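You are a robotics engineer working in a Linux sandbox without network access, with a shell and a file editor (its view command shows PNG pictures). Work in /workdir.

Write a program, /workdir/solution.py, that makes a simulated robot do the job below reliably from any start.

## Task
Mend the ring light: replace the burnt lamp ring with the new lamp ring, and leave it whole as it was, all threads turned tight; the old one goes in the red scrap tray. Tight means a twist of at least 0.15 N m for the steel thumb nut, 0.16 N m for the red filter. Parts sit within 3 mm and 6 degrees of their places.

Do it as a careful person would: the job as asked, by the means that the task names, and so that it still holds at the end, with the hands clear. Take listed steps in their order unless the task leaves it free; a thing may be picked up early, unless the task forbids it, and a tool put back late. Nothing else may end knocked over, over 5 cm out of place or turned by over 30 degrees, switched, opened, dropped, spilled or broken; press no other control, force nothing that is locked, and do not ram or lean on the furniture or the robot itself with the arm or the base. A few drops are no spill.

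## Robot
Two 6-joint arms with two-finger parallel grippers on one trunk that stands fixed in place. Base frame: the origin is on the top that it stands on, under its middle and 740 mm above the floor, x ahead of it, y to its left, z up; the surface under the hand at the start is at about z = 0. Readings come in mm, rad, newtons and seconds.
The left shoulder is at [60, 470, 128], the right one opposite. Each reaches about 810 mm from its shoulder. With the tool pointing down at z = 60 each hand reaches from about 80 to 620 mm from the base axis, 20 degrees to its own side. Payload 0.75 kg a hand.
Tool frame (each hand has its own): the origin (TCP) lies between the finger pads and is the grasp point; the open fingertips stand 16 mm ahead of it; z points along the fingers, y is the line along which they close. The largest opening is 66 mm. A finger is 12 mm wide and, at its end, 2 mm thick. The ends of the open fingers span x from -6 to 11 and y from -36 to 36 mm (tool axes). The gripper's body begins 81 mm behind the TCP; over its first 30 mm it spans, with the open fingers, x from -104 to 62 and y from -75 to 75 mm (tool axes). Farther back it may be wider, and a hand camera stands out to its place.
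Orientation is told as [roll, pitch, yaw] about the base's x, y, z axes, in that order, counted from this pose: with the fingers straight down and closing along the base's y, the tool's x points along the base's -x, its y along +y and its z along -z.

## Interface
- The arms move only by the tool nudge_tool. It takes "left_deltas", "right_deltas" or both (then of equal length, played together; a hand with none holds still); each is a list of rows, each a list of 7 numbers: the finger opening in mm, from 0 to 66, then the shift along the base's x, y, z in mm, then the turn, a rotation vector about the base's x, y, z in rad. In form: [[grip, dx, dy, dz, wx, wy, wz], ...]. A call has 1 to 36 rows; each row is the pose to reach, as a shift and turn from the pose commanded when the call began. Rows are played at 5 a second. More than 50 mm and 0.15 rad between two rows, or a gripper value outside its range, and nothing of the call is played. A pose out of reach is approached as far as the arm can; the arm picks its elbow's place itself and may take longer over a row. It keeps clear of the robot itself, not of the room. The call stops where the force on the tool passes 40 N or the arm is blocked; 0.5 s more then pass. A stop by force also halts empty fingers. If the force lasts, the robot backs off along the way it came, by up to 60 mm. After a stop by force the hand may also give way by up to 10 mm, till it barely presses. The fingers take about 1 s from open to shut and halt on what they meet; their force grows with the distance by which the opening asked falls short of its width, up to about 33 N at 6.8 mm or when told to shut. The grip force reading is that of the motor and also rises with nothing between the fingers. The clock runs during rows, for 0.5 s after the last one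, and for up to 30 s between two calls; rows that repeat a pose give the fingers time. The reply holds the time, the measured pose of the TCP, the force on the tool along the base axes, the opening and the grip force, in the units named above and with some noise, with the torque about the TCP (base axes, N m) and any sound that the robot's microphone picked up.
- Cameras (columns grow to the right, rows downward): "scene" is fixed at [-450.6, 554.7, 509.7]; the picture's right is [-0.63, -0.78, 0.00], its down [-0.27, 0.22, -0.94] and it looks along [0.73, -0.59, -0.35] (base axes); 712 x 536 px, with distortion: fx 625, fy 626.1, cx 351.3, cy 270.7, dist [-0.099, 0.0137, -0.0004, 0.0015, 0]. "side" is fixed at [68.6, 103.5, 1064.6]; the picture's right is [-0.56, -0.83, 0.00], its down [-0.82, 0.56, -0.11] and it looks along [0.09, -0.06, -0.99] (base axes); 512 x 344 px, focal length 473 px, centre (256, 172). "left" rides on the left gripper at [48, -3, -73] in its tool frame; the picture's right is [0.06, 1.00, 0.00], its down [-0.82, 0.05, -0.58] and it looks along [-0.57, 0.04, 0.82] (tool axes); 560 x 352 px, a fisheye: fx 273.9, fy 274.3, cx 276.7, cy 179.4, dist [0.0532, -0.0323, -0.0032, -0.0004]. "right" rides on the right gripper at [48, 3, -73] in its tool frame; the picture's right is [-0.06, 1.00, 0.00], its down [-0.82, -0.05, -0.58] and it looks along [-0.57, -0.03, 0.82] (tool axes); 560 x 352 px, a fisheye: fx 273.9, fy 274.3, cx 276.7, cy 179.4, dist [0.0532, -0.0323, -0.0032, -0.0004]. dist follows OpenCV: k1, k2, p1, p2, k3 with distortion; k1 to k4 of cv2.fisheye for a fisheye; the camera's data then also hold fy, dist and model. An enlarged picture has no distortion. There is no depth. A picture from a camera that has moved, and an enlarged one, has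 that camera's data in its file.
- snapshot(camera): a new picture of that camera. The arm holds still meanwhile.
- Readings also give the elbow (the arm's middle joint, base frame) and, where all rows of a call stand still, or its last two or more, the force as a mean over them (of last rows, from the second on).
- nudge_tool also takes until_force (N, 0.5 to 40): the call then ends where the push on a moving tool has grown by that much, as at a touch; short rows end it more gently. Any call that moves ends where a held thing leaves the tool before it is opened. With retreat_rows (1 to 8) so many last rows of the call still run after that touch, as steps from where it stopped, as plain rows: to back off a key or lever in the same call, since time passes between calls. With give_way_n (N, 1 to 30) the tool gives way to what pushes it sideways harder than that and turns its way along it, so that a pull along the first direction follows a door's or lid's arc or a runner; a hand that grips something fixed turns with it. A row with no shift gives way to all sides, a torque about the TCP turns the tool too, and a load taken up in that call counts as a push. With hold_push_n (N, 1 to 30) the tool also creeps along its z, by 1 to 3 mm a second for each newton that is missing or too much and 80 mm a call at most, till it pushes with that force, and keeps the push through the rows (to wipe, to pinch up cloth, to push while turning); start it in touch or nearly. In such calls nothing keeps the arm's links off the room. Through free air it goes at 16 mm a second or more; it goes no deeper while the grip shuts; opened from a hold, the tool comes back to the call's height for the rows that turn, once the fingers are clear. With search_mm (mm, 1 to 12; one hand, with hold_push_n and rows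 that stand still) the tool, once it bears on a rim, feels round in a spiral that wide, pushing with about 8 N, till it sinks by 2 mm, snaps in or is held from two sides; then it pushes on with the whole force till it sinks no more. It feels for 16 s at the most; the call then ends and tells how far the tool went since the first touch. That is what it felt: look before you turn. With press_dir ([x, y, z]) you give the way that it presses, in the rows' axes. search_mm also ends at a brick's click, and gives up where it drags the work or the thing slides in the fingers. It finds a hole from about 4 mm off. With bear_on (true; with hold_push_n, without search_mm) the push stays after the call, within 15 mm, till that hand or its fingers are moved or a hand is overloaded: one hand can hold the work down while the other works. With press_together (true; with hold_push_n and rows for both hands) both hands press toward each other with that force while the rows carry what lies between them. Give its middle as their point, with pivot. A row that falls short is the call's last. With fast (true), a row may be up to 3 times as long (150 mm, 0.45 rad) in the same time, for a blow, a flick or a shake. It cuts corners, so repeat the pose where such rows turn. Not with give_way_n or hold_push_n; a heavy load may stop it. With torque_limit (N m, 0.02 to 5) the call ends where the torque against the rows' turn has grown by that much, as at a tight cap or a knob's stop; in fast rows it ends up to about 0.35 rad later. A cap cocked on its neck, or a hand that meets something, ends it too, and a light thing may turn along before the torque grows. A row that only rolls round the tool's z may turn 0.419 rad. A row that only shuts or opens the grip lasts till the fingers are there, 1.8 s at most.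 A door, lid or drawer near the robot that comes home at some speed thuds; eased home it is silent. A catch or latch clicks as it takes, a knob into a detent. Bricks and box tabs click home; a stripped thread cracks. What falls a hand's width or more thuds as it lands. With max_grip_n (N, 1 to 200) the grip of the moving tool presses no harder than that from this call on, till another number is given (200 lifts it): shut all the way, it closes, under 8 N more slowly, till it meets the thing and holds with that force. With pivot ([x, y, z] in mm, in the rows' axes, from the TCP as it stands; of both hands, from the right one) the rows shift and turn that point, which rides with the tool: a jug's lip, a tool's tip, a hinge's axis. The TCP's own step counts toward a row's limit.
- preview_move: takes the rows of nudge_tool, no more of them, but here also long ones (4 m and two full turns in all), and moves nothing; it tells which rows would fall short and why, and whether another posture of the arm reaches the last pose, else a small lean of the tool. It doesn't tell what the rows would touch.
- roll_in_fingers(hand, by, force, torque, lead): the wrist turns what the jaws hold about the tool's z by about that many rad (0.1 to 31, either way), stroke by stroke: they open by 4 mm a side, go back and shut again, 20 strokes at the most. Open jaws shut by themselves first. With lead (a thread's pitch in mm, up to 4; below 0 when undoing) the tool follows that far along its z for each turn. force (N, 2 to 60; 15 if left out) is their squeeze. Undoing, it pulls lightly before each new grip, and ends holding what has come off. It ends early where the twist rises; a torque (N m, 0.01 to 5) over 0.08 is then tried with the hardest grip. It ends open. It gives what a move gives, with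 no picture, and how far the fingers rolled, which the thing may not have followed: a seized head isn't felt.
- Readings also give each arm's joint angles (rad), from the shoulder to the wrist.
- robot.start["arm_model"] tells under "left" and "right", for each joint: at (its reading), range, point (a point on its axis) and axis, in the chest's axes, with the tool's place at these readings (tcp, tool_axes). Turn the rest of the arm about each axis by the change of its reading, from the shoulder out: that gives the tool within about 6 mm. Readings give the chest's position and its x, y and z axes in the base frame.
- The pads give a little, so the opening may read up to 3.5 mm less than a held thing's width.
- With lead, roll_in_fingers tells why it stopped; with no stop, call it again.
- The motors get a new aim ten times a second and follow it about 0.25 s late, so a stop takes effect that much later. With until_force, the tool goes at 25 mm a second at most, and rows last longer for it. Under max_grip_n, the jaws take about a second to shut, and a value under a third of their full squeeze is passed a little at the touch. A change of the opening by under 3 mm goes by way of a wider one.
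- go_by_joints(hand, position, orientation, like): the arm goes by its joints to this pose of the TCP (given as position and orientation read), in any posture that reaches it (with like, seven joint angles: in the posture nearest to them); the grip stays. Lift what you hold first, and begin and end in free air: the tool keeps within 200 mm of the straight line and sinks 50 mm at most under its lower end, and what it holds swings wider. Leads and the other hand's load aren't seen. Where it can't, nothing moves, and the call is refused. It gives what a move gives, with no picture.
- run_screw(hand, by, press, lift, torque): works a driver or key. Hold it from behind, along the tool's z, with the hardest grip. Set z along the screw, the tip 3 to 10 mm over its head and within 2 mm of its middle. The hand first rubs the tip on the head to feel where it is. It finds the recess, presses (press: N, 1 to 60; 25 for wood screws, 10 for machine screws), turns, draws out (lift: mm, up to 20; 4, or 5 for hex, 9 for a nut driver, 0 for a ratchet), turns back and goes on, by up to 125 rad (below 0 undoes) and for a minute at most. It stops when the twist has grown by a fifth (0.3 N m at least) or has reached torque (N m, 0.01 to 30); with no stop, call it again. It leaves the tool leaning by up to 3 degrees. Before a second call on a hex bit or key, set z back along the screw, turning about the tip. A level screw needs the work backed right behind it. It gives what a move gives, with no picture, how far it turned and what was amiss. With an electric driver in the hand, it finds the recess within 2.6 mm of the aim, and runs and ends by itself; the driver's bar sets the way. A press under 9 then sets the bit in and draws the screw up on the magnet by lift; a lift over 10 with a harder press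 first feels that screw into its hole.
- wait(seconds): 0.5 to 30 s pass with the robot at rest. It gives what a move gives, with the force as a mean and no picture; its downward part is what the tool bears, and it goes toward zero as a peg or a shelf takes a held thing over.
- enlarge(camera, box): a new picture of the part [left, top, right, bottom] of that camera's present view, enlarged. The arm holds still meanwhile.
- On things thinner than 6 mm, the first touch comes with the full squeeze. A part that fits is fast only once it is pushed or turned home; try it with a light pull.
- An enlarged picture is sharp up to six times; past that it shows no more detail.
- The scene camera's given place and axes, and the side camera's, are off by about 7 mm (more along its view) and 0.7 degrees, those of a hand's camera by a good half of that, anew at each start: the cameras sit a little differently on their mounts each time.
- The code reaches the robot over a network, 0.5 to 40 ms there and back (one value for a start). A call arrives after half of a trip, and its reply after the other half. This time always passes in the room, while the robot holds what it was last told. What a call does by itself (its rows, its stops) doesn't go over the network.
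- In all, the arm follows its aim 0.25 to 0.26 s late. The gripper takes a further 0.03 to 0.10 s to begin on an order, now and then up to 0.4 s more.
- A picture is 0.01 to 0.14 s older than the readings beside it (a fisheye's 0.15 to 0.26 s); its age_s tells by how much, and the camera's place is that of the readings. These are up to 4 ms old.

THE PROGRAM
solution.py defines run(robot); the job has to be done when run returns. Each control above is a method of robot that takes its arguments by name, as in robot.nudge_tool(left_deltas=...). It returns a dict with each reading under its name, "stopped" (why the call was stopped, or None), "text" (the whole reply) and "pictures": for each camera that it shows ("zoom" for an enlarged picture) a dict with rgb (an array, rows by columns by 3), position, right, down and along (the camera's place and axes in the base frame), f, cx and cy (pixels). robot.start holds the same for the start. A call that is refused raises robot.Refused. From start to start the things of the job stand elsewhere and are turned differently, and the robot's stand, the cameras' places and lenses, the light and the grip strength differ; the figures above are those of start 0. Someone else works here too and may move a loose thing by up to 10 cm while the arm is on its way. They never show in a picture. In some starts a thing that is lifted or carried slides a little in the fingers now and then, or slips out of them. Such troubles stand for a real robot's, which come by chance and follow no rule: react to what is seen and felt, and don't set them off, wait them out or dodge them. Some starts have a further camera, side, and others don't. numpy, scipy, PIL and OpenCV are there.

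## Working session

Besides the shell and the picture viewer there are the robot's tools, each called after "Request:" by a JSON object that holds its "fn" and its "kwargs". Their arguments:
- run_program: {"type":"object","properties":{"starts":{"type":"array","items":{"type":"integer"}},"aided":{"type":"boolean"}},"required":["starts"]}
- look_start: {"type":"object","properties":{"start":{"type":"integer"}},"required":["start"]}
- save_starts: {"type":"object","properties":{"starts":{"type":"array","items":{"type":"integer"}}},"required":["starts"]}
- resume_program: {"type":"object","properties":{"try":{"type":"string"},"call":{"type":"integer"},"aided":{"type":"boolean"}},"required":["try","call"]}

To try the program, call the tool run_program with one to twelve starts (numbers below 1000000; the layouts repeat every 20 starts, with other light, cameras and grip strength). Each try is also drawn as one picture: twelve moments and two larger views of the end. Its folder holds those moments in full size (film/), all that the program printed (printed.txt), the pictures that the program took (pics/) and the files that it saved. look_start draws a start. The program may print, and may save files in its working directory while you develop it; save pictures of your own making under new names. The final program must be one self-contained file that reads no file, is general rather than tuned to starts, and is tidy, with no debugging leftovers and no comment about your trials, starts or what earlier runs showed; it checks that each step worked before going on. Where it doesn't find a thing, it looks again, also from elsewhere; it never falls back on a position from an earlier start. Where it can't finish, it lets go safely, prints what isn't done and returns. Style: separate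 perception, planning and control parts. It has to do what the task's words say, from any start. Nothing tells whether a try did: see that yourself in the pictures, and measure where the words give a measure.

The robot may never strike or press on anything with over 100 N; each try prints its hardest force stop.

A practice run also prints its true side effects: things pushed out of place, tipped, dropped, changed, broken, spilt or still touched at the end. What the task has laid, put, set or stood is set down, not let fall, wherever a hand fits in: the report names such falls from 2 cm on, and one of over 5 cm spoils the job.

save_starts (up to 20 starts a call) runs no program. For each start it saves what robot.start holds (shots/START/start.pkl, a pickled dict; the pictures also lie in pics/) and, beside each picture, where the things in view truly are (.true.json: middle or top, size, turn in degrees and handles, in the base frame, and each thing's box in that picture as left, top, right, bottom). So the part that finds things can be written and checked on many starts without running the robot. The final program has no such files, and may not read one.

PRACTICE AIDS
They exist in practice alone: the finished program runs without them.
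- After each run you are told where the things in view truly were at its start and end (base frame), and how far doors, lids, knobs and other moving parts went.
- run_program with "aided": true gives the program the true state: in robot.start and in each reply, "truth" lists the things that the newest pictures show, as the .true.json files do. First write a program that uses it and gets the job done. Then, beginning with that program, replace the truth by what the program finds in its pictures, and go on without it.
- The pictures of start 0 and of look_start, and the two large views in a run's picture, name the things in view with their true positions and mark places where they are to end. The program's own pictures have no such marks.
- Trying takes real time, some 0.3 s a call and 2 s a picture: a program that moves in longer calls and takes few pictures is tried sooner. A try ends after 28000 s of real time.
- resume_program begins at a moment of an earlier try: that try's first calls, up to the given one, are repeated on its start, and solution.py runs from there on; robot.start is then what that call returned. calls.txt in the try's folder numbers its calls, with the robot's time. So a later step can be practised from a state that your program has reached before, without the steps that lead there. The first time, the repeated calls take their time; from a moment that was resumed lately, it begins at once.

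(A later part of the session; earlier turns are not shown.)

```bash
cd /workdir; cat src/f_job.py
```

```text
# ======================================================================================
# Control: the job
# ======================================================================================

class Bench:
    """What is where: the light, the parts on it, and the things that lie loose."""

    def __init__(self):
        self.parts = list_parts()
        self.mounted = list(self.parts)
        self.new_ring = replace(self.parts[0], name="new lamp ring", colour="green")
        self.tray = Thing("scrap tray", "tray", "red", 100, 28)
        self.light, self.mast, self.table = None, np.eye(4), Table()

    def loose(self):
        return [thing for thing in (*self.parts, self.new_ring, self.tray) if thing.place is not None]

    def seat(self, part):
        return self.light @ shift(*part.seat)

    def room(self, without=None):
        """The free space as it is now, or as it would be without one loose thing."""
        solids = [(solid, self.mast) for solid in MAST]
        solids += [(solid, self.light) for solid in light_solids(self.mounted)]
        absent = []
        for thing in self.loose():
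            (absent if thing is without else solids).append((thing.solids()[0], thing.place))
        hollows = [(block(*TRAY_INSIDE, 0, self.tray.height), self.tray.place)] * (self.tray in self.loose())
        return Room(self.table.heights(solids, hollows, absent))

    def in_tray(self, p):
        return self.tray.place is not None and (abs(apply(inv(self.tray.place), p)[:2]) < TRAY_INSIDE).all()

    def level(self, p):
        """The height of what a thing that lies at p rests on."""
        on_plate = (abs(apply(inv(self.light), p)[:2]) < PLATE[:2]).all()
        return PLATE[2] if on_plate else TRAY_FLOOR * self.in_tray(p)

    def could_be(self, thing, p):
        """Whether a thing seen at p lies on the table near the light, and is not part of a known thing."""
        parts = [other for other in self.loose() if other is not thing and self.tray not in (thing, other)]
        alone = all(apart(other.place, shift(*p)) > 0.4 * (thing.width + other.width) for other in parts)
        near, least = apart(self.light, shift(*p)) < 480, 0.5 if thing.kind == "nut" else 0.3
        return alone and near and self.table.openness(p, thing.width) >= least


class Looking:
    """Moves the hands about, and keeps the bench and the hands' calibration up to date."""

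    def __init__(self, robot):
        self.hands = [Hand(robot, "left"), Hand(robot, "right")]
        self.bench = Bench()

    def other(self, hand):
        return self.hands[hand is self.hands[0]]

    def nearest(self, p):
        return max(self.hands, key=lambda hand: hand.spare_reach(p))

    def rest(self, hand):
        goal = pointing_down((270, math.copysign(440, hand.shoulder[1]), 260), 0)
        if apart(goal, hand.tool) > 60:
            hand.move(*plan_route(hand, goal, self.bench.light))

    def travel(self, hand, goal, within=3.0):
        """Takes a hand over everything to a pose, with the other hand out of the way."""
        self.rest(self.other(hand))
        hand.move(*plan_route(hand, goal, self.bench.light))
        if not hand.settle(goal, within, tries=3) and np.linalg.norm(hand.miss(goal)[0]) > within + 8:
            hand.fix_aim()
            raise Trouble(f"the {hand.side} hand does not get to {goal[:3, 3].round()}")

    def survey(self):
        """Finds the light, calibrates both hands on it, and finds the new ring and the tray."""
        bench = self.bench
        for hand in self.hands:
            hand.fix_aim()
        self.seek_light()
        sightings = {bench.tray: [], bench.new_ring: []}
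        for hand in self.hands:
            self.calibrate(hand)
            for T in survey_poses(hand)[:3]:
                self.travel(hand, T, 15)
                view = self.overlook(hand)
                for thing, seen in sightings.items():
                    found = self.find(hand, view, thing)
                    seen += [] if found is None else [(found, apart(found, view.camera))]
        bench.mast = shift(*np.mean([hand.calibration.x[12:14] for hand in self.hands], axis=0), 0)
        for thing, seen in sightings.items():
            thing.place = most_agreed(seen)
        for thing in sightings:
            if thing.place is None:
                self.search(thing)

    def seek_light(self):
        """Looks over the table until the light is found. Where it is seen fixes the frame for all else."""
        for hand in self.hands:
            for T in survey_poses(hand):
                self.travel(hand, T, 15)
                view = hand.picture(close=False)
                fit = find_light(view, self.bench.parts)
                if fit:
                    seen = view.camera @ fit.T
                    self.bench.light = standing(apply(seen, UP * 60) * [1, 1, 0], wrap(yaw_of(seen), math.pi))
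                    hand.calibration.add_sighting(view.joints, fit, self.bench.light)
                    return
        raise Trouble("the ring light was not found")

    def calibrate(self, hand):
        """Shows a hand's camera its own fingers, and the light from three sides."""
        for k, T in enumerate(sighting_poses(hand, self.bench.light[:3, 3], (230, 195, 180))):
            self.travel(hand, T, 8)
            if k == 0:
                hand.picture(close=False)       # shows the camera the table's colour
                view = hand.picture()
                hand.calibration.add_fingers(fit_edges(
                    view, finger_edges(hand.width), inv(hand.calibration.mount), spread(0.4, 4), scales=FAR))
            self.sight_light(hand, spread(4, 12) if k == 0 else spread(1.5, 5), tries=24 if k == 0 else 6)

    def overlook(self, hand):
        """Takes a wide picture and charts the table in it."""
        view = hand.picture(close=False)
        self.bench.table.update(view, self.bench.light)
        return view

    def find(self, hand, view, thing):
        """The place of a loose thing that a view shows, or None."""
        def wanted(p):
            in_reach = self.nearest(p).spare_reach(p) > -LEAN_REACH * thing.askew
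            return in_reach and self.bench.could_be(thing, p)

        if thing is self.bench.tray:
            return find_tray(view, thing, wanted)
        if thing.kind == "nut" and thing.askew:
            return self.find_nut(hand, view, thing, wanted)
        found = find_loose(view, thing, 0.0, wanted)
        if found is not None and self.bench.in_tray(found[:3, 3]):
            return find_loose(view, thing, TRAY_FLOOR, wanted)
        return found

    def find_nut(self, hand, view, nut, wanted):
        """Looks closely for a nut that lies any way up: at its place, or at each small thing in view."""
        if nut.place is None:
            spots = [p for p in propose_lumps(view, nut.width / 2) if wanted(p)][:12]
            nut.belief = 0.0
        else:
            spots = [nut.place[:3, 3]]
        looks = [fit_ways(hand.picture(about=p + UP * NUT_MIDDLE), p) for p in spots]
        for evidence, places in sorted(looks, key=lambda look: -look[0].max()):
            belief = 0.7 * nut.belief + evidence
            way = np.where(evidence > 33, belief, 0).argmax()
            if evidence[way] > 33 and wanted(places[way][:3, 3]):
                nut.belief, nut.tilt = belief, NUT_WAYS[way][0]
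                return at_height(places[way], self.bench.level(places[way][:3, 3]))
        return None

    def sight_light(self, hand, sigma=spread(0.5, 3), tries=0):
        """Looks at the light, and corrects by it where the hand is and how it holds its load."""
        view = hand.picture()
        if hand.load:
            self.check_grip(hand, view)
        solids, expected = light_solids(self.bench.mounted), inv(view.camera) @ self.bench.light
        fit = fit_edges(view, solids, expected, sigma, view.blockers, pivot=Calibration.PIVOT)
        if tries or fit.score < 0.5:
            fit = search_edges(view, solids, expected, np.maximum(sigma, spread(1, 4)), view.blockers,
                               Calibration.PIVOT, tries or 8)
        if fit.score < 0.42:
            raise Trouble("the light does not look as it should")
        hand.calibration.add_sighting(view.joints, fit, self.bench.light)
        view.camera = hand.camera
        return view

    def check_grip(self, hand, view):
        """Measures how the load sits in the fingers."""
        part, mount = hand.load, hand.calibration.mount
        if not hand.holds(part):
            raise Trouble(f"the {part.name} is not in the fingers")
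        if part.askew:
            return
        fit = find_held(view, part, inv(mount) @ hand.grip)
        if fit is None:
            part.askew = True
            raise Trouble(f"the {part.name} sits askew in the fingers")
        hand.grip = mount @ fit.T
        view.blockers = view.fingers + part.screens(fit.T)

    def sight_part(self, hand, part, lifts):
        """Looks for a part on the light, near these lifts. Returns its lift, or None."""
        others = [other for other in self.bench.mounted if other is not part]
        view = self.sight_light(hand)
        return find_on_light(view, part, inv(view.camera) @ self.bench.light, others, lifts)

    def sight_loose(self, hand, part):
        """Looks for a loose part under the fingers, and elsewhere if it is not there."""
        found = self.find(hand, hand.picture(), part)
        if found is None:
            self.search(part)
        else:
            part.place = found
        return found is not None

    def look_round(self, thing):
        """Looks from several sides at where a thing seems to lie. Its place is dropped if it does not."""
        place, thing.place = thing.place, None
        hand = self.nearest(place[:3, 3])
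        poses = plan_looks(hand, self.bench.room(), self.bench.light, place[:3, 3], 200)
        thing.place, seen = place, 0
        for T in poses:
            with suppress(Trouble):
                self.travel(hand, T, 15)
                found = self.find(hand, self.overlook(hand), thing)
                if found is not None and apart(found, thing.place) < 25:
                    thing.place, seen = found, seen + 1
        if seen <= (len(poses) // 2 if thing.kind == "nut" else 0):
            thing.place = None

    def search(self, thing):
        """Looks for a thing: round where it was last known, then over the whole table."""
        thing.lost_at = last = thing.lost_at if thing.place is None else thing.place[:3, 3]
        thing.place, thing.askew = None, True
        first = self.hands[0] if last is None else self.nearest(last)
        close = [] if last is None else plan_looks(first, self.bench.room(), self.bench.light, last, 250)
        poses = [(first, T) for T in close]
        poses += [(hand, T) for hand in (first, self.other(first)) for T in survey_poses(hand)]
        for hand, T in poses:
            with suppress(Trouble):
                self.travel(hand, T, 15)
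                thing.place = self.find(hand, self.overlook(hand), thing)
            if thing.place is not None:
                self.look_round(thing)
            if thing.place is not None:
                return
        raise Trouble(f"the {thing.name} was not found")


class Job(Looking):
    """Takes the light apart and puts it together again."""

    SNUG = 0.13         # N m: a thread has met its seat
    TIGHT = 0.2         # N m: what the threads need, and the wrist's own friction

    def hand_at_light(self, part):
        return self.nearest(self.bench.seat(part)[:3, 3])

    def cross_yaw(self, hand):
        """The yaw at which the fingers close across the light, clear of its posts."""
        yaws = yaw_of(self.bench.light) + np.array([-1, 1]) * math.pi / 2
        return yaws[abs(hand.last_joint(self.bench.light[:3, 3] + UP * 140, yaws)).argmin()]

    def stroke(self, hand, part):
        """The yaw at which a clockwise stroke on a threaded part begins, and the stroke's length."""
        if part.kind == "filter":
            return self.cross_yaw(hand) + 0.8, 1.6
        middle = hand.last_joint(self.bench.seat(part)[:3, 3] + UP * 25, 0.0) * hand.arm.clockwise[5]
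        return middle + 2.65, 5.3

    def on_seat(self, part, yaw, lift):
        """The pose of a part on or above its seat, turned for a tool with this yaw."""
        return standing(self.bench.seat(part)[:3, 3] + UP * lift, yaw + math.pi / 2)

    # ---- loose parts

    def grip(self, hand, part, grip):
        hand.jaws(0)
        if not hand.holds(part):
            hand.jaws(part.width + GAP)
            raise Trouble(f"the fingers missed the {part.name}")
        hand.load, hand.grip = part, grip

    def let_go(self, hand, opening):
        hand.jaws(opening)
        hand.load = None

    def pick_up(self, hand, part):
        """Looks at a loose part and lifts it. Returns the grasp, or None if it lies elsewhere."""
        liked = self.cross_yaw(hand)
        for height, within, stray in ((HOVER, 4, 20), (TIP + part.height + 9, 1.5, 5)):
            grasp = plan_grasp(hand, self.bench.room(part), part, part.place, liked)
            if grasp is None:
                return None
            self.travel(hand, at_height(grasp.tool, height), within)
            if height == HOVER:
                hand.jaws(part.width + GAP)
            axis = part.axis
            if not self.sight_loose(hand, part) or apart(part.place, grasp.place) > stray:
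                return None
            if axis @ part.axis < 0.9 and not part.cornered:
                return None
            liked = yaw_of(grasp.tool)
        skew = 0.0 if part.round else wrap(yaw_of(part.place) - yaw_of(grasp.place), math.pi)
        grasp.place = standing(part.place[:3, 3], yaw_of(grasp.place) + skew)
        hand.settle(grasp.tool, 1.2, pace=6, tries=3)
        self.grip(hand, part, grasp.grip)
        part.place, part.belief = None, 0.0
        part.askew = part.tilt > 0 or part.cornered
        if part.tilt:
            hand.grip = part.tip_up(hand.grip)
        hand.rise(hand.position[2] + 35)
        self.check_grip(hand, hand.picture())
        return grasp

    def fetch(self, hand, part):
        """Gets a loose part well into a hand.

        If only the other hand gets at it, or only a leaning one, it is first moved to a better place.
        """
        for _ in range(10):
            holder = next((h for h in self.hands if h.load is part), None)
            if holder is hand and hand.holds_well():
                return
            if holder:
                self.park(holder, {holder if part.tilt else hand, holder})
            if part.place is None:
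                self.search(part)
            room = self.bench.room(part)
            able = [h for h in (hand, self.other(hand)) if plan_grasp(h, room, part, part.place, 0)]
            if not able:
                self.look_round(part)
                if part.cornered:
                    raise Trouble(f"no hand can get at the {part.name}")
< truncated lines 321-322 >
...ntinue
            grasp = self.pick_up(able[0], part)
            if grasp and not part.tilt and tilt_of(grasp.grip) < 0.15 and not able[0].holds_well():
                self.lower_to(able[0], grasp.place)
        raise Trouble(f"the {part.name} could not be picked up")

    def lower_to(self, hand, place):
        """Lowers the load until it stands at a place. False if it meets something on the way."""
        part = hand.load
        self.check_grip(hand, hand.picture())
        goal = place @ inv(hand.grip)
        hand.move(shift(0, 0, 20) @ goal, pace=15)
        if not hand.touch_down(goal):
            hand.rise(HOVER)
            return False
        stands = hand.tool @ hand.grip
        part.place = standing(np.r_[stands[:2, 3], place[2, 3]], yaw_of(stands))
        self.let_go(hand, part.width + 11)
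        part.cornered = False
        hand.rise(HOVER)
        self.sight_loose(hand, part)
        return True

    def park(self, hand, users):
        """Sets the load down on a free place where the users can take it up again."""
        part, liked, taken = hand.load, self.cross_yaw(hand), []
        others = [h for h in self.hands if h not in users]
        for _ in range(5):
            place = plan_parking(users, others, self.bench.room(), part, self.bench.light, liked, taken)
            taken.append(place[:3, 3])
            grasp = plan_grasp(hand, self.bench.room(), part, place, liked, [hand.grip])
            look = hand.drawn_in(at_height(grasp.tool @ shift(-48, 0, 0), TRAVEL))
            self.travel(hand, in_front(look, self.bench.light), 12)
            self.overlook(hand)
            room = self.bench.room()
            grasp = plan_grasp(hand, room, part, place, yaw_of(grasp.tool), [hand.grip])
            if grasp and room.distance(place[:3, 3]) > part.width / 2 + 8:
                self.travel(hand, at_height(grasp.tool, HOVER), 4)
                if self.lower_to(hand, grasp.place):
                    return
        raise Trouble(f"the {part.name} could not be set down")

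    def scrap(self, part):
        """Sets a part down in the tray."""
        tray = self.bench.tray
        for _ in range(6):
            if part.place is not None and self.bench.in_tray(part.place[:3, 3]):
                return
            if tray.place is None:
                self.empty_hands(self.hands)
                self.search(tray)
            above = tray.place[:3, 3] + UP * 90
            hand = next((h for h in self.hands if h.load and h.spare_reach(above) > 8), None)
            if hand is None:
                self.empty_hands(self.hands)
                hand = self.nearest(above)
                self.fetch(hand, part)
            before = tray.place
            grasp = plan_grasp(hand, self.bench.room(), part, before @ shift(0, 0, TRAY_FLOOR),
                               self.cross_yaw(hand), [hand.grip])
            if grasp:
                self.travel(hand, shift(0, 0, 75) @ grasp.tool, 4)
            found = self.find(hand, hand.picture(close=False), tray) if grasp else None
            if found is None:
                self.empty_hands(self.hands)
                self.search(tray)
                continue
            tray.place = found
            if apart(found, before) + 50 * abs(wrap(yaw_of(found) - yaw_of(before), math.pi)) < 7:
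                self.lower_to(hand, standing(found[:3, 3] + UP * TRAY_FLOOR, yaw_of(grasp.place)))
        raise Trouble(f"the {part.name} could not be set into the tray")

    def empty_hands(self, users=None):
        for hand in self.hands:
            if hand.load:
                self.park(hand, users or [hand])

    # ---- the light

    def round_part(self, part, yaw, spinning=False):
        """The tool's pose round a part on the light, with the fingertips well above the next part."""
        lift = max(part.lift, 2.0) if part.threaded else part.lift + 1.4
        return self.on_seat(part, yaw, lift) @ inv(part.grasp(spinning))

    def surround(self, hand, part, yaw, spinning=False):
        """Centres the open fingers round a part that sits on the light."""
        goal = self.round_part(part, yaw, spinning)
        if np.linalg.norm(hand.miss(goal)[0][:2]) < 8:
            hand.settle(goal, 0.9, pace=5, tries=6)
        way = hand.miss(goal)[0]
        if np.linalg.norm(way) > 5 or way[2] > (4 if part.threaded else 2):
            raise Trouble(f"the fingers do not get round the {part.name}")

    def approach(self, hand, part, yaw):
        """Brings the open fingers down round a part that sits on the light."""
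        goal = self.round_part(part, yaw)
        self.travel(hand, shift(0, 0, max(part.height + 12, 160 - goal[2, 3])) @ goal, 2)
        hand.jaws(part.width + GAP)
        self.sight_light(hand)
        hand.settle(shift(0, 0, part.height - part.hold + 3) @ goal, 0.9, pace=12, tries=3)
        self.sight_light(hand)
        self.surround(hand, part, yaw)

    def off_pads(self, hand, part):
        """How far the axis of a part on the light lies from the middle of the finger pads."""
        return apart(hand.tool @ part.grasp(), self.bench.seat(part))

    def spin(self, hand, part, angle, **pushes):
        """Grips a threaded part and turns it clockwise. Returns the twist that is felt at the end."""
        part.lift = np.clip(part.lift - LEAD * angle, 0, part.thread)
        hand.roll(angle, 0, **pushes)
        if not hand.holds(part) or self.off_pads(hand, part) > 8:
            raise Trouble(f"the fingers are off the {part.name}")
        return hand.twist_felt()

    def wind_back(self, hand, part, angle):
        """Opens the fingers and turns them round a threaded part, clear of the clamp and the barrel."""
        hand.jaws(part.width + GAP)
        if apart(hand.tool, self.bench.seat(part)) > 3:
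            self.surround(hand, part, yaw_of(hand.tool), spinning=True)
        hand.roll(angle, hand.opening, push=min(0, hand.position[2] - TIP - BARREL_TOP - 1))

    def unscrew(self, hand, part):
        """Loosens a part and turns it off its thread. Near the thread's end it goes by short steps."""
        first, sweep = self.stroke(hand, part)
        self.approach(hand, part, first - sweep)
        loose = False
        for _ in range(18):
            turned, stroke = 0.0, sweep if loose else 0.7
            while turned < stroke - 0.25:
                angle = min(max((part.thread - part.lift) / LEAD + 0.6, 0.8), stroke - turned)
                height, turned = hand.position[2], turned + angle
                loose = self.spin(hand, part, -angle, last_push=-5) > -self.SNUG or loose
                if hand.pulls_free(height):
                    hand.load, hand.grip = part, part.grasp(spinning=True)
                    return
            self.wind_back(hand, part, turned)
            self.surround(hand, part, first - sweep, spinning=loose)
        raise Trouble(f"the {part.name} does not come off")

    def take_off(self, part):
        """Takes the topmost part off the light, and keeps it in the hand."""
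        hand = self.hand_at_light(part)
        if part.threaded:
            self.unscrew(hand, part)
        else:
            self.approach(hand, part, self.cross_yaw(hand))
            self.grip(hand, part, part.grasp())
        self.bench.mounted.remove(part)
        part.lift = part.thread
        clear = STUD_TOP + 8 - (hand.tool @ hand.grip)[2, 3]
        hand.move(shift(0, 0, clear) @ hand.tool, pace=6, learn=False)
        self.sight_light(hand)
        return hand

    def lead_in(self, hand, part, yaw):
        """Leads the held part over the barrel or the studs, by a few millimetres.

        If it bears on their ends again and again, it is tried a little to each side.
        """
        def goal(above, aside=(0, 0)):
            return shift(*aside, 0) @ self.on_seat(part, yaw, part.entry + above) @ inv(hand.grip)

        self.travel(hand, goal(11), 2)
        for aside in ((0, 0), (0, 0), *circle((0, 0), 1.3, 4)[0]):
            self.sight_light(hand)
            for _ in range(4):
                hand.settle(goal(3.5, aside), 0.6, pace=6, tries=4)
                self.sight_light(hand)
                if np.linalg.norm(hand.miss(goal(3.5, aside))[0][:2]) < 0.9:
                    break
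            hand.move(goal(-8, aside), pace=2.5, learn=False)
            self.sight_light(hand)
            held = hand.tool @ hand.grip
            if held[2, 3] < part.seat[2] + part.entry - 3.5 and tilt_of(held) < 0.12:
                return
            hand.rise(hand.position[2] + 16)
            if not hand.holds_well():
                break
        raise Trouble(f"the {part.name} does not go on")

    def set_on(self, hand, part, yaw):
        """Lowers the held part onto its seat, or onto the start of its thread, and lets go."""
        self.lead_in(hand, part, yaw)
        if not part.threaded and not hand.touch_down(self.on_seat(part, yaw, 0) @ inv(hand.grip)):
            raise Trouble(f"the {part.name} sticks")
        self.let_go(hand, part.width + GAP)
        part.lift = part.thread
        self.bench.mounted.append(part)

    def screw_down(self, hand, part):
        """Runs a part down its thread and tightens it. Near the seat it goes by short steps.

        False if it finds no seat, or gets tight too soon.
        """
        first, sweep = self.stroke(hand, part)
        for _ in range(int((part.lift / LEAD + 12) / sweep) + 3):
            self.surround(hand, part, first, spinning=True)
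            turned, snug = 0.0, False
            while turned < sweep - 0.25 and not snug:
                angle = min(max((part.lift - 0.25) / LEAD, 0.3), sweep - turned)
                twist = self.spin(hand, part, angle, push=1.5, last_push=1.5 * (part.lift > 1))
                turned, snug = turned + angle, twist > (self.SNUG if part.lift < 0.25 else self.TIGHT)
            self.wind_back(hand, part, -turned)
            if snug and self.tighten(hand, part, first):
                return part.lift < 0.5
        return False

    def tighten(self, hand, part, yaw):
        """Turns a part on in short bouts, as hard as the fingers can. False if it runs freely."""
        firm = 0
        for bout in range(6):
            self.surround(hand, part, yaw - 0.17 * bout)
            twists = []
            while len(twists) < 2 or len(twists) < 6 and self.off_pads(hand, part) < 4:
                twists.append(self.spin(hand, part, 0.1))
            hand.jaws(part.width + GAP)
            twist = np.mean(sorted(twists)[-2:])
            firm += twist > self.TIGHT
            if firm == 2 or twist < 0.1:
                break
        return firm == 2

    # ---- the steps of the job

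    def dismantle(self, part):
        if part in self.bench.mounted:
            self.take_off(part)
        self.empty_hands()

    def discard(self, part):
        if part in self.bench.mounted:
            self.take_off(part)
        self.scrap(part)

    def put_on(self, part):
        """Fits a part onto the light, and looks whether it sits home."""
        hand = self.hand_at_light(part)
        yaw = self.stroke(hand, part)[0] if part.threaded else self.cross_yaw(hand)
        if part in self.bench.mounted:
            self.approach(hand, part, yaw)
        else:
            self.fetch(hand, part)
            self.set_on(hand, part, yaw)
        fast = not part.threaded or self.screw_down(hand, part)
        hand.rise(hand.position[2] + 22)
        lift = self.sight_part(hand, part, [part.lift])
        if lift is None:
            part.lost_at = hand.position
            raise Trouble(f"the {part.name} is not seen on the light")
        part.lift = lift
        if not fast or lift > (1 + part.thread / 3 if part.threaded else 3.5):
            self.take_off(part)
            raise Trouble(f"the {part.name} did not go home")
        part.lift = 0.0

    # ---- the whole job

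    def clear_hands(self):
        """Lifts the hands straight up, with what they still hold."""
        for hand in self.hands:
            if hand.load and not hand.holds(hand.load):
                hand.load.lost_at, hand.load = hand.position, None
            if not hand.load and hand.opening == 0:
                hand.jaws(hand.width + GAP)
            if hand.position[2] < TRAVEL - 15:
                hand.rise(min(TRAVEL, hand.ceiling(hand.tool)))

    def locate(self, part):
        """Looks for a part that was lost sight of: on top of the light, and then on the table."""
        bench, hand = self.bench, self.hand_at_light(part)
        bench.mounted = [other for other in bench.mounted if other is not part]
        part.askew, part.tilt = False, 0.0
        above = at_height(pointing_down(bench.seat(part)[:3, 3], self.cross_yaw(hand)), TRAVEL)
        self.travel(hand, hand.drawn_in(above), 4)
        hand.jaws(WIDEST)
        lift = self.sight_part(hand, part, np.arange(0, part.entry + 3, 3.0))
        if lift is None:
            self.search(part)
            return
        bench.mounted.append(part)
        if not part.threaded:
            part.lift = lift if lift > 3 else 0.0

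    def attempt(self, step, *parts):
        """Does a step, and takes it up again from what is found if something goes amiss."""
        for tries in range(6):
            try:
                if tries:
                    self.clear_hands()
                    for part in parts:
                        if part.place is None and all(hand.load is not part for hand in self.hands):
                            self.locate(part)
                if tries == 3:
                    self.empty_hands()
                return step(*parts)
            except Exception as trouble:    # a fit that breaks down is a trouble like any other
                print(f"Amiss: {trouble}.")
        raise Trouble("this step failed again and again")

    def withdraw(self):
        """Sets down what is still held, and takes both hands away."""
        self.clear_hands()
        self.empty_hands()
        for hand in self.hands:
            self.rest(hand)

    def steps(self):
        burnt, *kept = self.bench.parts
        return ([("find the light, the new ring and the tray", self.survey)]
                + [(f"take off the {part.name}", self.dismantle, part) for part in reversed(kept)]
                + [(f"put the {burnt.name} in the tray", self.discard, burnt)]
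                + [(f"put on the {part.name}", self.put_on, part) for part in (self.bench.new_ring, *kept)])

    def mend(self):
        """Does the steps in their order, and returns those that are not done."""
        steps = self.steps()
        with suppress(Trouble):
            while steps:
                self.attempt(*steps[0][1:])
                steps.pop(0)
        with suppress(Trouble):
            self.attempt(self.withdraw)
        return [step[0] for step in steps]


def run(robot):
    left = Job(robot).mend()
    print(f"Not done: {'; '.join(left)}." if left else "The ring light is mended.")
```

```bash
cd /workdir; cat src/d_find.py src/dd_plan.py
```

```text
# Hue (degrees), saturation, and brightness against the table's, once the colour cast is taken out.
TABLE_COLOUR = np.array([170.0, 155.0, 128.0])
COLOURS = {"red": ((-25, 14), (0.1, 1), (0.25, 9)),
           "brown": ((5, 34), (0.33, 0.85), (0.08, 0.75)),
           "gold": ((32, 60), (0.52, 1), (0.5, 9)),
           "green": ((85, 175), (0.25, 1), (0.15, 9)),
           "blue": ((195, 255), (0.22, 1), (0.2, 9)),
           "white": ((-180, 360), (0, 0.15), (0.75, 9)),
           "black": ((-180, 360), (0, 0.4), (0, 0.85)),
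           "steel": ((-180, 360), (0, 0.33), (0, 9))}


def table_colour(view):
    """The table's colour in a picture that shows little else below the camera."""
    height, width = view.rgb.shape[:2]
    return np.median(view.rgb[:height // 3, width // 5:-width // 5].reshape(-1, 3), axis=0)


def colours_at(view, Q):
    """The colours of points (camera frame), as shares of the table's colour."""
    columns, rows = np.round(view.project(Q)).astype(int).T
    return view.smooth[rows, columns] / view.table


def has_colour(view, Q, colour):
    """Which of these points (camera frame) have this colour."""
    rgb = np.float32(colours_at(view, Q) * TABLE_COLOUR / TABLE_COLOUR[0])
    hsv = cv2.cvtColor(rgb[None], cv2.COLOR_RGB2HSV)[0]
    hsv[:, 0] -= 360 * (hsv[:, 0] > 300)
    low, high = np.array(COLOURS[colour]).T
    return ((hsv >= low) & (hsv <= high)).all(1)


def colour_share(view, Q, colour, blockers=()):
    """The share of those points (camera frame) in view that have this colour."""
    Q = Q[unhidden(Q, view.sees(Q), blockers)]
    return has_colour(view, Q, colour).mean() if len(Q) >= 8 else 0.0


def looks_bare(view, Q):
    """Which of these points (camera frame) have the colour of the table, lit or in shadow."""
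    shade = np.log(colours_at(view, Q) + 0.01)
    level = shade.mean(1)
    return (abs(shade - level[:, None]).max(1) < 0.055) & (level > -0.75) & (level < 0.4)


def face_points(thing):
    """Points spread over a thing's top face."""
    radii = np.interp([0.25, 0.5, 0.75], [0, 1], [thing.bore, thing.width / 2])
    return lifted(np.concatenate([circle((0, 0), radius, 30)[0] for radius in radii]), thing.height)


class Overhead:
    """The edges in a view, or near a place, redrawn from straight above and true to scale at one height."""

    def __init__(self, view, height, near=None):
        eye = view.camera[:3, 3]
        middle, reach, finest = (eye, 1.4 * (eye[2] - height), 0.7) if near is None else (near, 44, 0.45)
        self.height, self.cell = height, max(finest, (eye[2] - height) / view.focal[0])
        count = int(reach / 2 / self.cell)
        self.corner = middle[:2] - 2 * count * self.cell
        coarse = self.corner + (np.indices((count, count)).reshape(2, -1).T * 4 + 1.5) * self.cell
        Q = apply(inv(view.camera), lifted(coarse, height))
        size = (4 * count, 4 * count)
        pixels = cv2.resize(np.float32(view.project(Q)).reshape(count, count, 2), size)
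        seen = cv2.resize(np.float32(view.sees(Q)).reshape(count, count), size) > 0.99
        picture = cv2.remap(view.tone, pixels, None, cv2.INTER_LINEAR, borderMode=cv2.BORDER_REPLICATE)
        if near is not None:
            picture -= cv2.GaussianBlur(picture, (0, 0), 1 / self.cell)     # takes out soft shadows
        gx, gy = (cv2.Sobel(picture, -1, *order, scale=1 / 8) for order in ((0, 1), (1, 0)))
        doubled = np.dstack([(gx * gx - gy * gy).sum(2), 2 * (gx * gy).sum(2)])
        energy = (gx * gx + gy * gy).sum(2)
        self.edges = cv2.GaussianBlur(doubled * (seen / (energy + 12))[..., None], (0, 0), 0.8)

    def match(self, points, directions):
        """For each cell, how well an outline that is centred there agrees with the edges."""
        cells = np.round(points / self.cell).astype(int)
        half = abs(cells).max()
        angle = 2 * np.arctan2(directions[:, 0], -directions[:, 1])
        score = 0
        for channel, wave in enumerate((np.cos(angle), np.sin(angle))):
            kernel = np.zeros((2 * half + 1, 2 * half + 1), np.float32)
            np.add.at(kernel, tuple((cells + half).T), wave / len(wave))
            score = score + cv2.filter2D(self.edges[..., channel], -1, kernel, borderType=cv2.BORDER_CONSTANT)
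        return score

    def peaks(self, scores, least, count):
        """The cells and the places of the highest peaks in a map of scores."""
        highest = ndimage.maximum_filter(scores, int(12 / self.cell))
        cells = np.argwhere((scores > least) & (scores == highest))
        cells = sorted(map(tuple, cells), key=lambda cell: -scores[cell])[:count]
        return [(cell, self.corner + np.array(cell) * self.cell) for cell in cells]


def propose(view, thing, level, count=8):
    """Poses at which the outline of a thing that stands at this level might lie."""
    overhead = Overhead(view, level + thing.height)
    found = [solid.edges(UP * 1e5, 2 * overhead.cell) for solid in thing.solids()]
    points, directions = (np.concatenate(column) for column in zip(*found))
    on_top = points[:, 2] > thing.height - 0.01
    yaws = [0.0] if thing.round else np.arange(0, math.pi, math.pi / 36)
    scores = np.array([overhead.match(*(a[on_top] @ turn(UP * yaw).T[:, :2] for a in (points, directions)))
                       for yaw in yaws])
    return [standing((*p, level), yaws[scores[:, i, j].argmax()])
            for (i, j), p in overhead.peaks(scores.max(0), 0.15, count)]


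def find_loose(view, thing, level=0.0, wanted=lambda p: True):
    """The pose of a thing that lies flat at this level and at a wanted place, or None.

    Where it was last seen is tried too, and is preferred.
    """
    guesses = [(guess, 0.0) for guess in propose(view, thing, level)]
    guesses += [] if thing.place is None else [(at_height(thing.place, level), 0.1)]
    sigma = np.r_[0.012, 0.012, 0.01 if thing.round else 0.1, 4, 4, 1.5]
    best, best_score, last_yaw = None, 0.0, 0.0 if thing.place is None else yaw_of(thing.place)
    for guess, bonus in guesses:
        expected = inv(view.camera) @ guess
        face = apply(expected, face_points(thing))
        if not wanted(guess[:3, 3]) or colour_share(view, face, thing.colour) < 0.3:
            continue
        fit = fit_edges(view, thing.solids(), expected, sigma, view.blockers, NEAR[2:],
                        (0, 0, thing.height), step=1.2)
        if fit.score > max(best_score - bonus, 0.42):
            found = view.camera @ fit.T
            yaw = last_yaw + wrap(yaw_of(found) - last_yaw, math.pi)
            best, best_score = standing((*found[:2, 3], level), yaw), fit.score
    return best


def most_agreed(sightings):
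    """Of (pose, distance seen from) pairs, the pose that the others agree with best, or None."""
    def doubt(sighting):
        return sum(min(apart(sighting[0], other), 40) for other, _ in sightings) + 0.05 * sighting[1]

    return min(sightings, key=doubt)[0] if sightings else None


def propose_lumps(view, radius):
    """Places of small things of any shape: many edges within a radius, and few round it."""
    overhead = Overhead(view, radius)
    half = int(2 * radius / overhead.cell)
    r = np.hypot(*np.mgrid[-half:half + 1, -half:half + 1]) * overhead.cell / radius
    inner, outer = r < 1.15, (r > 1.45) & (r < 2)
    kernel = inner / inner.sum() - 1.5 * outer / outer.sum()
    scores = cv2.filter2D(np.linalg.norm(overhead.edges, axis=2), -1, kernel)
    return [np.r_[p, 0] for _, p in overhead.peaks(scores, 0.1, 100)]


def slide_outline(view, overhead, solids, T):
    """Slides a thing's outline, as seen at T, over an overhead view.

    Returns how well it agrees at best, and where. A place that does not stand out counts for nothing.
    """
    eye = view.camera[:3, 3]
    P, D, _ = visible_edges(view, solids, inv(view.camera) @ T, (), 1.0)
    if len(P) < 60:
        return 0.0, T
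    rays = apply(T, np.array([P, P + D])) - eye
    cast = (eye - T[:3, 3] + rays * (overhead.height - eye[2]) / rays[..., 2:])[..., :2]
    scores = overhead.match(cast[0], cast[1] - cast[0])
    cell, p = overhead.peaks(scores, -1, 1)[0]
    away = np.hypot(*(np.indices(scores.shape).T - cell).T) * overhead.cell
    stands_out = scores[cell] - scores[(away > 6) & (away < 20)].max() > 0.035
    return scores[cell] * stands_out, standing((*p, T[2, 3]), yaw_of(T))


def fit_ways(view, near):
    """For each way that a nut can lie near a place, the evidence in a close view and the nut's place."""
    overhead, guesses = Overhead(view, near[2] + NUT_MIDDLE, near), []
    for way, (tilt, yaw) in enumerate(NUT_WAYS):
        score, start = slide_outline(view, overhead, tipped_solids(tilt), standing(near, yaw))
        if score > 0.22:
            guesses.append((score + (math.sin(tilt) < 0.3), way, start))
    evidence, places = np.zeros(len(NUT_WAYS)), {}
    for _, way, start in sorted(guesses, key=lambda guess: -guess[0])[:14]:
        tilt = NUT_WAYS[way][0]
        solids, sigma = tipped_solids(tilt), np.r_[0.02, 0.02, 0.01 + 0.2 * math.sin(tilt), 2, 2, 3]
        fit = fit_edges(view, solids, inv(view.camera) @ start, sigma, view.blockers, NEAR[1:-2],
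                        UP * NUT_MIDDLE, step=1.2)
        found = view.camera @ fit.T
        evidence[way] = (fit.score - 0.25) * visible_edges(view, solids, fit.T, view.blockers, 1.0)[2].sum()
        places[way] = standing((*found[:2, 3], near[2]), yaw_of(found))
    return evidence, places


def beyond_outline(solid, x, eye, points):
    """How far points of the table lie outside what a solid at x (place and yaw) hides from an eye."""
    corners = np.r_[lifted(solid.outline, solid.z0), lifted(solid.outline, solid.z1)]
    rays = apply(standing((*x[:2], 0), x[2]), corners) - eye
    sides = ConvexHull(eye[:2] - rays[:, :2] * eye[2] / rays[:, 2:]).equations
    return (points @ sides[:, :2].T + sides[:, 2]).max(1)


def find_tray(view, tray, wanted):
    """The pose at which the tray's outline best parts its colour from bare table, or None.

    Where it was last seen is tried too, and is preferred.
    """
    eye, body = view.camera[:3, 3], tray.solids()[0]
    cell, shape = eye[2] / 130, (360, 360)
    ground = (np.indices(shape).reshape(2, -1).T - 180) * cell + eye[:2]
    Q = apply(inv(view.camera), lifted(ground, 0))
    seen = view.sees(Q)
    red, bare = seen.copy(), seen.copy()
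    red[seen], bare[seen] = has_colour(view, Q[seen], tray.colour), looks_bare(view, Q[seen])
    blobs = ndimage.label(ndimage.binary_opening(red.reshape(shape), iterations=2))[0].ravel()
    areas = np.bincount(blobs)[1:] * cell ** 2
    for blob in 1 + np.argsort(-areas)[:(areas > 2000).sum()]:
        middle = ground[blobs == blob].mean(0)
        near = ((blobs > 0) | bare) & (np.linalg.norm(ground - middle, axis=1) < 140)
        points, labels = ground[near], np.where(bare[near], 1, -1)
        starts = [np.r_[middle, yaw] for yaw in np.arange(4) * math.pi / 4]
        starts += [] if tray.place is None else [np.r_[tray.place[:2, 3], yaw_of(tray.place)]]
        fits = [least_squares(lambda x: np.tanh(beyond_outline(body, x, eye, points) / 3) - labels,
                              start, x_scale=(1, 1, 0.02), ftol=1e-3) for start in starts]
        x = fits[np.argmin([fit.cost * (0.7 if k == 4 else 1) for k, fit in enumerate(fits)])].x
        inside = seen & (beyond_outline(body, x, eye, ground) < 0)
        filled = red[inside].sum() > max(4000 / cell ** 2, 12 * bare[inside].sum(), inside.sum() / 2)
        if filled and wanted(np.r_[x[:2], 0]):
            return standing((*x[:2], 0), x[2])
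    return None


def find_held(view, part, expected):
    """The fit of a part between the fingers (camera frame), or None. A slight tilt counts as none."""
    def fit_with(tilt, scales):
        sigma = np.r_[np.radians([tilt, 0.3, 0.5 if part.round else 1.5]), 1.5, 3, 3]
        return fit_edges(view, part.solids(), expected, sigma, view.fingers, scales,
                         (0, 0, part.height / 2), step=1.0)

    level, free = fit_with(0.2, NEAR), fit_with(8, FAR)
    fit = free if free.score > level.score + 0.03 else level
    return fit if fit.score > 0.4 else None


def find_on_light(view, part, light, others, lifts):
    """How far above its seat a part sits on the light (camera frame), or None if it is not there."""
    seat, blockers = light @ shift(*part.seat), view.blockers + screens(light_solids(others), light)
    sigma = np.r_[0.008, 0.008, 0.004, 0.4, 0.4, 3]
    fits = [fit_edges(view, part.solids(foot=False), seat @ shift(0, 0, lift), sigma, blockers, NEAR[2:],
                      (0, 0, part.height), step=1.0) for lift in lifts]
    for fit in sorted(fits, key=lambda fit: -fit.score):
        lift = apply(inv(seat) @ fit.T, UP * part.height)[2] - part.height
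        colour = colour_share(view, apply(fit.T, face_points(part)), part.colour, blockers)
        if fit.score > 0.42 and colour > 0.2 and lift > -2.5:
            return max(lift, 0.0)
    return None


def find_light(view, parts):
    """The fit of the whole light under the red filter, or None if the view doesn't show it."""
    cap, solids = parts[-1], light_solids(parts)
    top = np.add(cap.seat, UP * cap.height)
    for guess in propose(view, cap, cap.seat[2], count=20):
        if colour_share(view, apply(inv(view.camera) @ guess, face_points(cap)), cap.colour) < 0.4:
            continue
        guesses = [inv(view.camera) @ guess @ standing(np.negative(cap.seat), yaw)
                   for yaw in np.arange(-0.5, 0.5, 1 / 8) * math.pi]
        fits = [fit_edges(view, solids, T, spread(5, 12), view.blockers, NEAR[:-2], top, step=4)
                for T in guesses]
        fit = search_edges(view, solids, max(fits, key=lambda f: f.score).T, spread(3, 5), view.blockers, top)
        if fit.score > 0.5 and tilt_of(view.camera @ fit.T) < 0.2:
            return fit
    return None


# ======================================================================================
# Planning
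# ======================================================================================

TRAVEL = 170.0      # at this height of the TCP, a held part clears the light
HOVER = 62.0        # from this height of the TCP, a thing on the table is looked at
GAP = 14.0          # the open fingers are this much wider than a part
LEAN_REACH = 80.0   # a leaning tool reaches this much farther than an upright one
BEHIND = 90.0       # from this far behind the light on, tall things may stand in the way


class Table:
    """What is known of the table top: where it is bare, and how high things stand on it."""

    CELL = 3.0
    CORNER = np.array([-180.0, -630.0])
    SHAPE = (300, 420)
    # What is not known is taken to rise from where the bare table ends, like a card that leans back.
    SLOPES = np.array([1.5, 20.0])

    def __init__(self):
        self.bare = np.zeros(self.SHAPE, bool)
        self.points = lifted(self.CORNER + np.indices(self.SHAPE).reshape(2, -1).T * self.CELL, 0)

    def update(self, view, light):
        """Takes in a view. Only a steep look, past the light, can show that a place is taken."""
        eye, bare = view.camera[:3, 3], self.bare.reshape(-1)
        slant = np.linalg.norm(self.points - eye * [1, 1, 0], axis=1) / eye[2]
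        cells = np.flatnonzero(slant < 1.4)
        Q = apply(inv(view.camera), self.points[cells])
        seen = view.sees(Q)
        cells, Q = cells[seen], Q[seen]
        free = looks_bare(view, Q)
        steep = unhidden(Q, slant[cells] < 0.6, screens([block(35, 65, 0, 140)], inv(view.camera) @ light))
        bare[cells[free | steep]] = free[free | steep]

    def open_ground(self):
        """The bare cells, without specks, and without small patches such as those on a print."""
        bare = ~ndimage.binary_opening(~self.bare, np.ones((3, 3)), border_value=1)
        patches = ndimage.label(ndimage.binary_opening(bare, np.ones((6, 6))))[0]
        return (patches > 0) & (np.bincount(patches.ravel())[patches] >= 600)

    def openness(self, p, width):
        """The share of bare table round a thing. There is little of it round a printed picture."""
        cells = np.round((circle(p[:2], 0.7 * width + 22, 40)[0] - self.CORNER) / self.CELL).astype(int)
        inside = ((cells >= 0) & (cells < self.SHAPE)).all(1)
        return self.open_ground()[tuple(cells[inside].T)].sum() / len(cells)

    def covered(self, solid, T, margin):
        """The cells under a solid that stands at T."""
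        near = np.flatnonzero(abs(self.points - T[:3, 3]).max(1) < 110)
        walls = solid.planes[:-2]
        inside = (apply(inv(T), self.points[near])[:, :2] @ walls[:, :2].T + walls[:, 3] < margin).all(1)
        return np.unravel_index(near[inside], self.SHAPE)

    def heights(self, standing_solids, hollows, absent):
        """The height of each cell. The arguments list (solid, pose); a hollow cuts out what is no higher."""
        known = np.zeros(self.SHAPE)
        for solid, T in absent:
            self.bare[self.covered(solid, T, 14)] = True
        for solid, T in standing_solids:
            self.bare[self.covered(solid, T, 14)] = True
            cells = self.covered(solid, T, 1)
            known[cells] = np.maximum(known[cells], T[2, 3] + solid.z1)
        for solid, T in hollows:
            cells = self.covered(solid, T, -1)
            known[cells] *= known[cells] > T[2, 3] + solid.z1 + 1
        ground = self.open_ground()
        unknown = ndimage.distance_transform_edt(~ground, self.CELL * self.SLOPES)
        unknown[np.flatnonzero(ground.any(1))[-1] - 5:] = 1000      # a wall may stand behind the table
        return np.maximum(known, unknown)


class Room:
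    """The free space above the table at one moment."""

    LAYER = 4.0

    def __init__(self, heights):
        self.heights = heights
        self.distances = np.array([cv2.distanceTransform(np.uint8(heights <= z), cv2.DIST_L2, 5)
                                   for z in np.arange(0, 220, self.LAYER)])

    def distance(self, points):
        """How far each point is, sideways, from anything that stands nearly as high or higher."""
        cells = np.round((points[..., :2] - Table.CORNER) / Table.CELL).astype(int)
        cells = np.clip(cells, 0, np.array(Table.SHAPE) - 1)
        layers = np.clip((points[..., 2] - 2) // self.LAYER, 0, len(self.distances) - 1).astype(int)
        return (self.distances[layers, cells[..., 0], cells[..., 1]] - 0.5) * Table.CELL

    def clearance(self, T, opening):
        """The free space round a gripper at T, and so on its way straight up from there."""
        return self.distance(apply(T, gripper_points(opening))).min()


@dataclass
class Grasp:
    """A thing's pose on the table, and its pose in the frame of the tool that holds it there."""

    place: np.ndarray
    grip: np.ndarray

    @property
    def tool(self):
        return self.place @ inv(self.grip)


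def plan_grasp(hand, room, thing, place, liked_yaw, grips=None, margin=2):
    """How to hold a thing at a place: with room round the tool, and upright.

    A round thing is held near a liked yaw, another one the same way round as before.
    """
    if hand.spare_reach(place[:3, 3] + UP * HOVER) < (-LEAN_REACH if thing.cornered else 8):
        return None
    if thing.round:
        yaws = liked_yaw + np.radians(np.arange(-90, 270, 10))
    else:
        yaws = yaw_of(place) + np.array([0] if thing.tilt else [0, math.pi])
    options = []
    for rank, grip in enumerate(grips or thing.grasps()):
        for yaw in yaws:
            grasp = Grasp(standing(place[:3, 3], yaw), grip)
            clearance = room.clearance(grasp.tool, min(WIDEST, thing.width + GAP))
            merit = min(clearance, 25) + 1.5 * min(clearance, 10)
            merit -= 2 * abs(wrap(yaw_of(grasp.tool) - liked_yaw)) if thing.round else 6 * (yaw - yaws[0])
            if clearance > margin:
                options.append((merit - 17 * (rank > 0) - rank, grasp))
    for _, grasp in sorted(options, key=lambda option: -option[0]):
        height = TRAVEL if tilt_of(grasp.grip) > 0.15 else HOVER
        if hand.attains(grasp.tool) and hand.attains(at_height(grasp.tool, height)):
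            return grasp
    return None


def plan_parking(hands, others, room, part, light, liked_yaw, avoid=()):
    """A free place near the light at which all these hands can hold a part.

    Places that the other hands reach too are kept for passing things on.
    """
    points = lifted(np.mgrid[60:480:10, -420:421:10].reshape(2, -1).T, 0)
    free = room.distance(points) - (55 if part.kind == "clamp" else part.width / 2 + 15)
    spare = np.min([hand.spare_reach(points + UP * HOVER) for hand in hands], axis=0)
    inward = np.min([np.linalg.norm((points - hand.shoulder)[:, :2], axis=1) for hand in hands], axis=0)
    away = np.linalg.norm(points - light[:3, 3], axis=1)
    allowed = (free > 6) & (spare > 12) & (inward > 210) & (away > 115)
    for p in avoid:
        allowed &= np.linalg.norm(points - p, axis=1) > 60
    cost = abs(away - 160) + 6 * np.maximum(0, 25 - free) + 3 * np.maximum(0, 70 - spare)
    cost += np.maximum(0, 300 - inward) + 3 * np.maximum(0, points[:, 0] - light[0, 3] - BEHIND)
    for hand in others:
        cost += 10 * np.clip(hand.spare_reach(points + UP * HOVER) + 50, 0, 50)
    holds = [(hand, hand.grip) for hand in hands if hand.load] + [(hand, part.grasps()[0]) for hand in hands]
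    turns = np.arange(8) * math.pi / 4 if part.tilt and not part.round else [0]
    for margin in (16, 9, 5):
        for i in [i for i in np.argsort(cost) if allowed[i]][:300:2]:
            for place in [standing(points[i], liked_yaw + math.pi / 2 + angle) for angle in turns]:
                if all(plan_grasp(h, room, part, place, liked_yaw, [grip], margin) for h, grip in holds):
                    return place
    raise Trouble(f"there is no free place for the {part.name}")


def in_front(T, light):
    """A pose drawn back, as far as is needed, from what stands behind the light."""
    return T if light is None else shift(min(0, light[0, 3] + BEHIND - T[0, 3]), 0, 0) @ T


def plan_route(hand, goal, light):
    """Poses that lead up to the travel height, across, and down to a goal, all within reach.

    A leaning tool travels upright, and leans and straightens well away from the mast.
    Behind the light the tool goes only straight in and out, so that it cuts no corner.
    """
    def rise(T):
        high = at_height(T, max(T[2, 3], TRAVEL))
        if tilt_of(T) > 0.15:
            outward = max(1, 170 / np.linalg.norm(T[:2, 3]))
            high = pointing_down(high[:3, 3] * [outward, outward, 1], yaw_of(T))
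        high = hand.drawn_in(high)
        return [at_height(T, max(T[2, 3], min(TRAVEL, hand.ceiling(T)))), high, in_front(high, light)]

    if apart(goal, hand.tool) < 12 and np.linalg.norm(hand.miss(goal)[1]) < 0.2:
        return [goal]
    return rise(hand.tool) + rise(goal)[::-1] + [goal]


def plan_looks(hand, room, light, target, height):
    """Up to three poses, with room round the hand, from which its camera sees a target."""
    poses = [in_front(T, light) for T in sighting_poses(hand, target, [height] * 5)]
    return [T for T in poses if hand.attains(T) and room.clearance(T, WIDEST) > 12][:3]


def survey_poses(hand):
    """Poses from which a hand's camera overlooks its side of the table."""
    side = np.sign(hand.shoulder[1])
    views = ((200, 110, 290, -35), (290, 210, 320, 0), (100, 220, 320, 0), (270, 20, 290, 0),
             (190, 60, 290, -150), (20, 200, 300, -120), (330, 420, 300, 0))
    return [pointing_down((x, side * y, z), side * math.radians(yaw)) for x, y, z, yaw in views]


def sighting_poses(hand, target, heights):
    """Poses from which a hand's camera sees a target from several sides, one for each height."""
    towards = target - hand.shoulder
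    yaws = math.atan2(towards[1], towards[0]) + np.array([0, -0.8, 0.8, -1.6, 1.6])
    return [hand.drawn_in(at_height(pointing_down(target - 45 * heading(yaw), yaw), z), 25)
            for yaw, z in zip(yaws, heights)]
```

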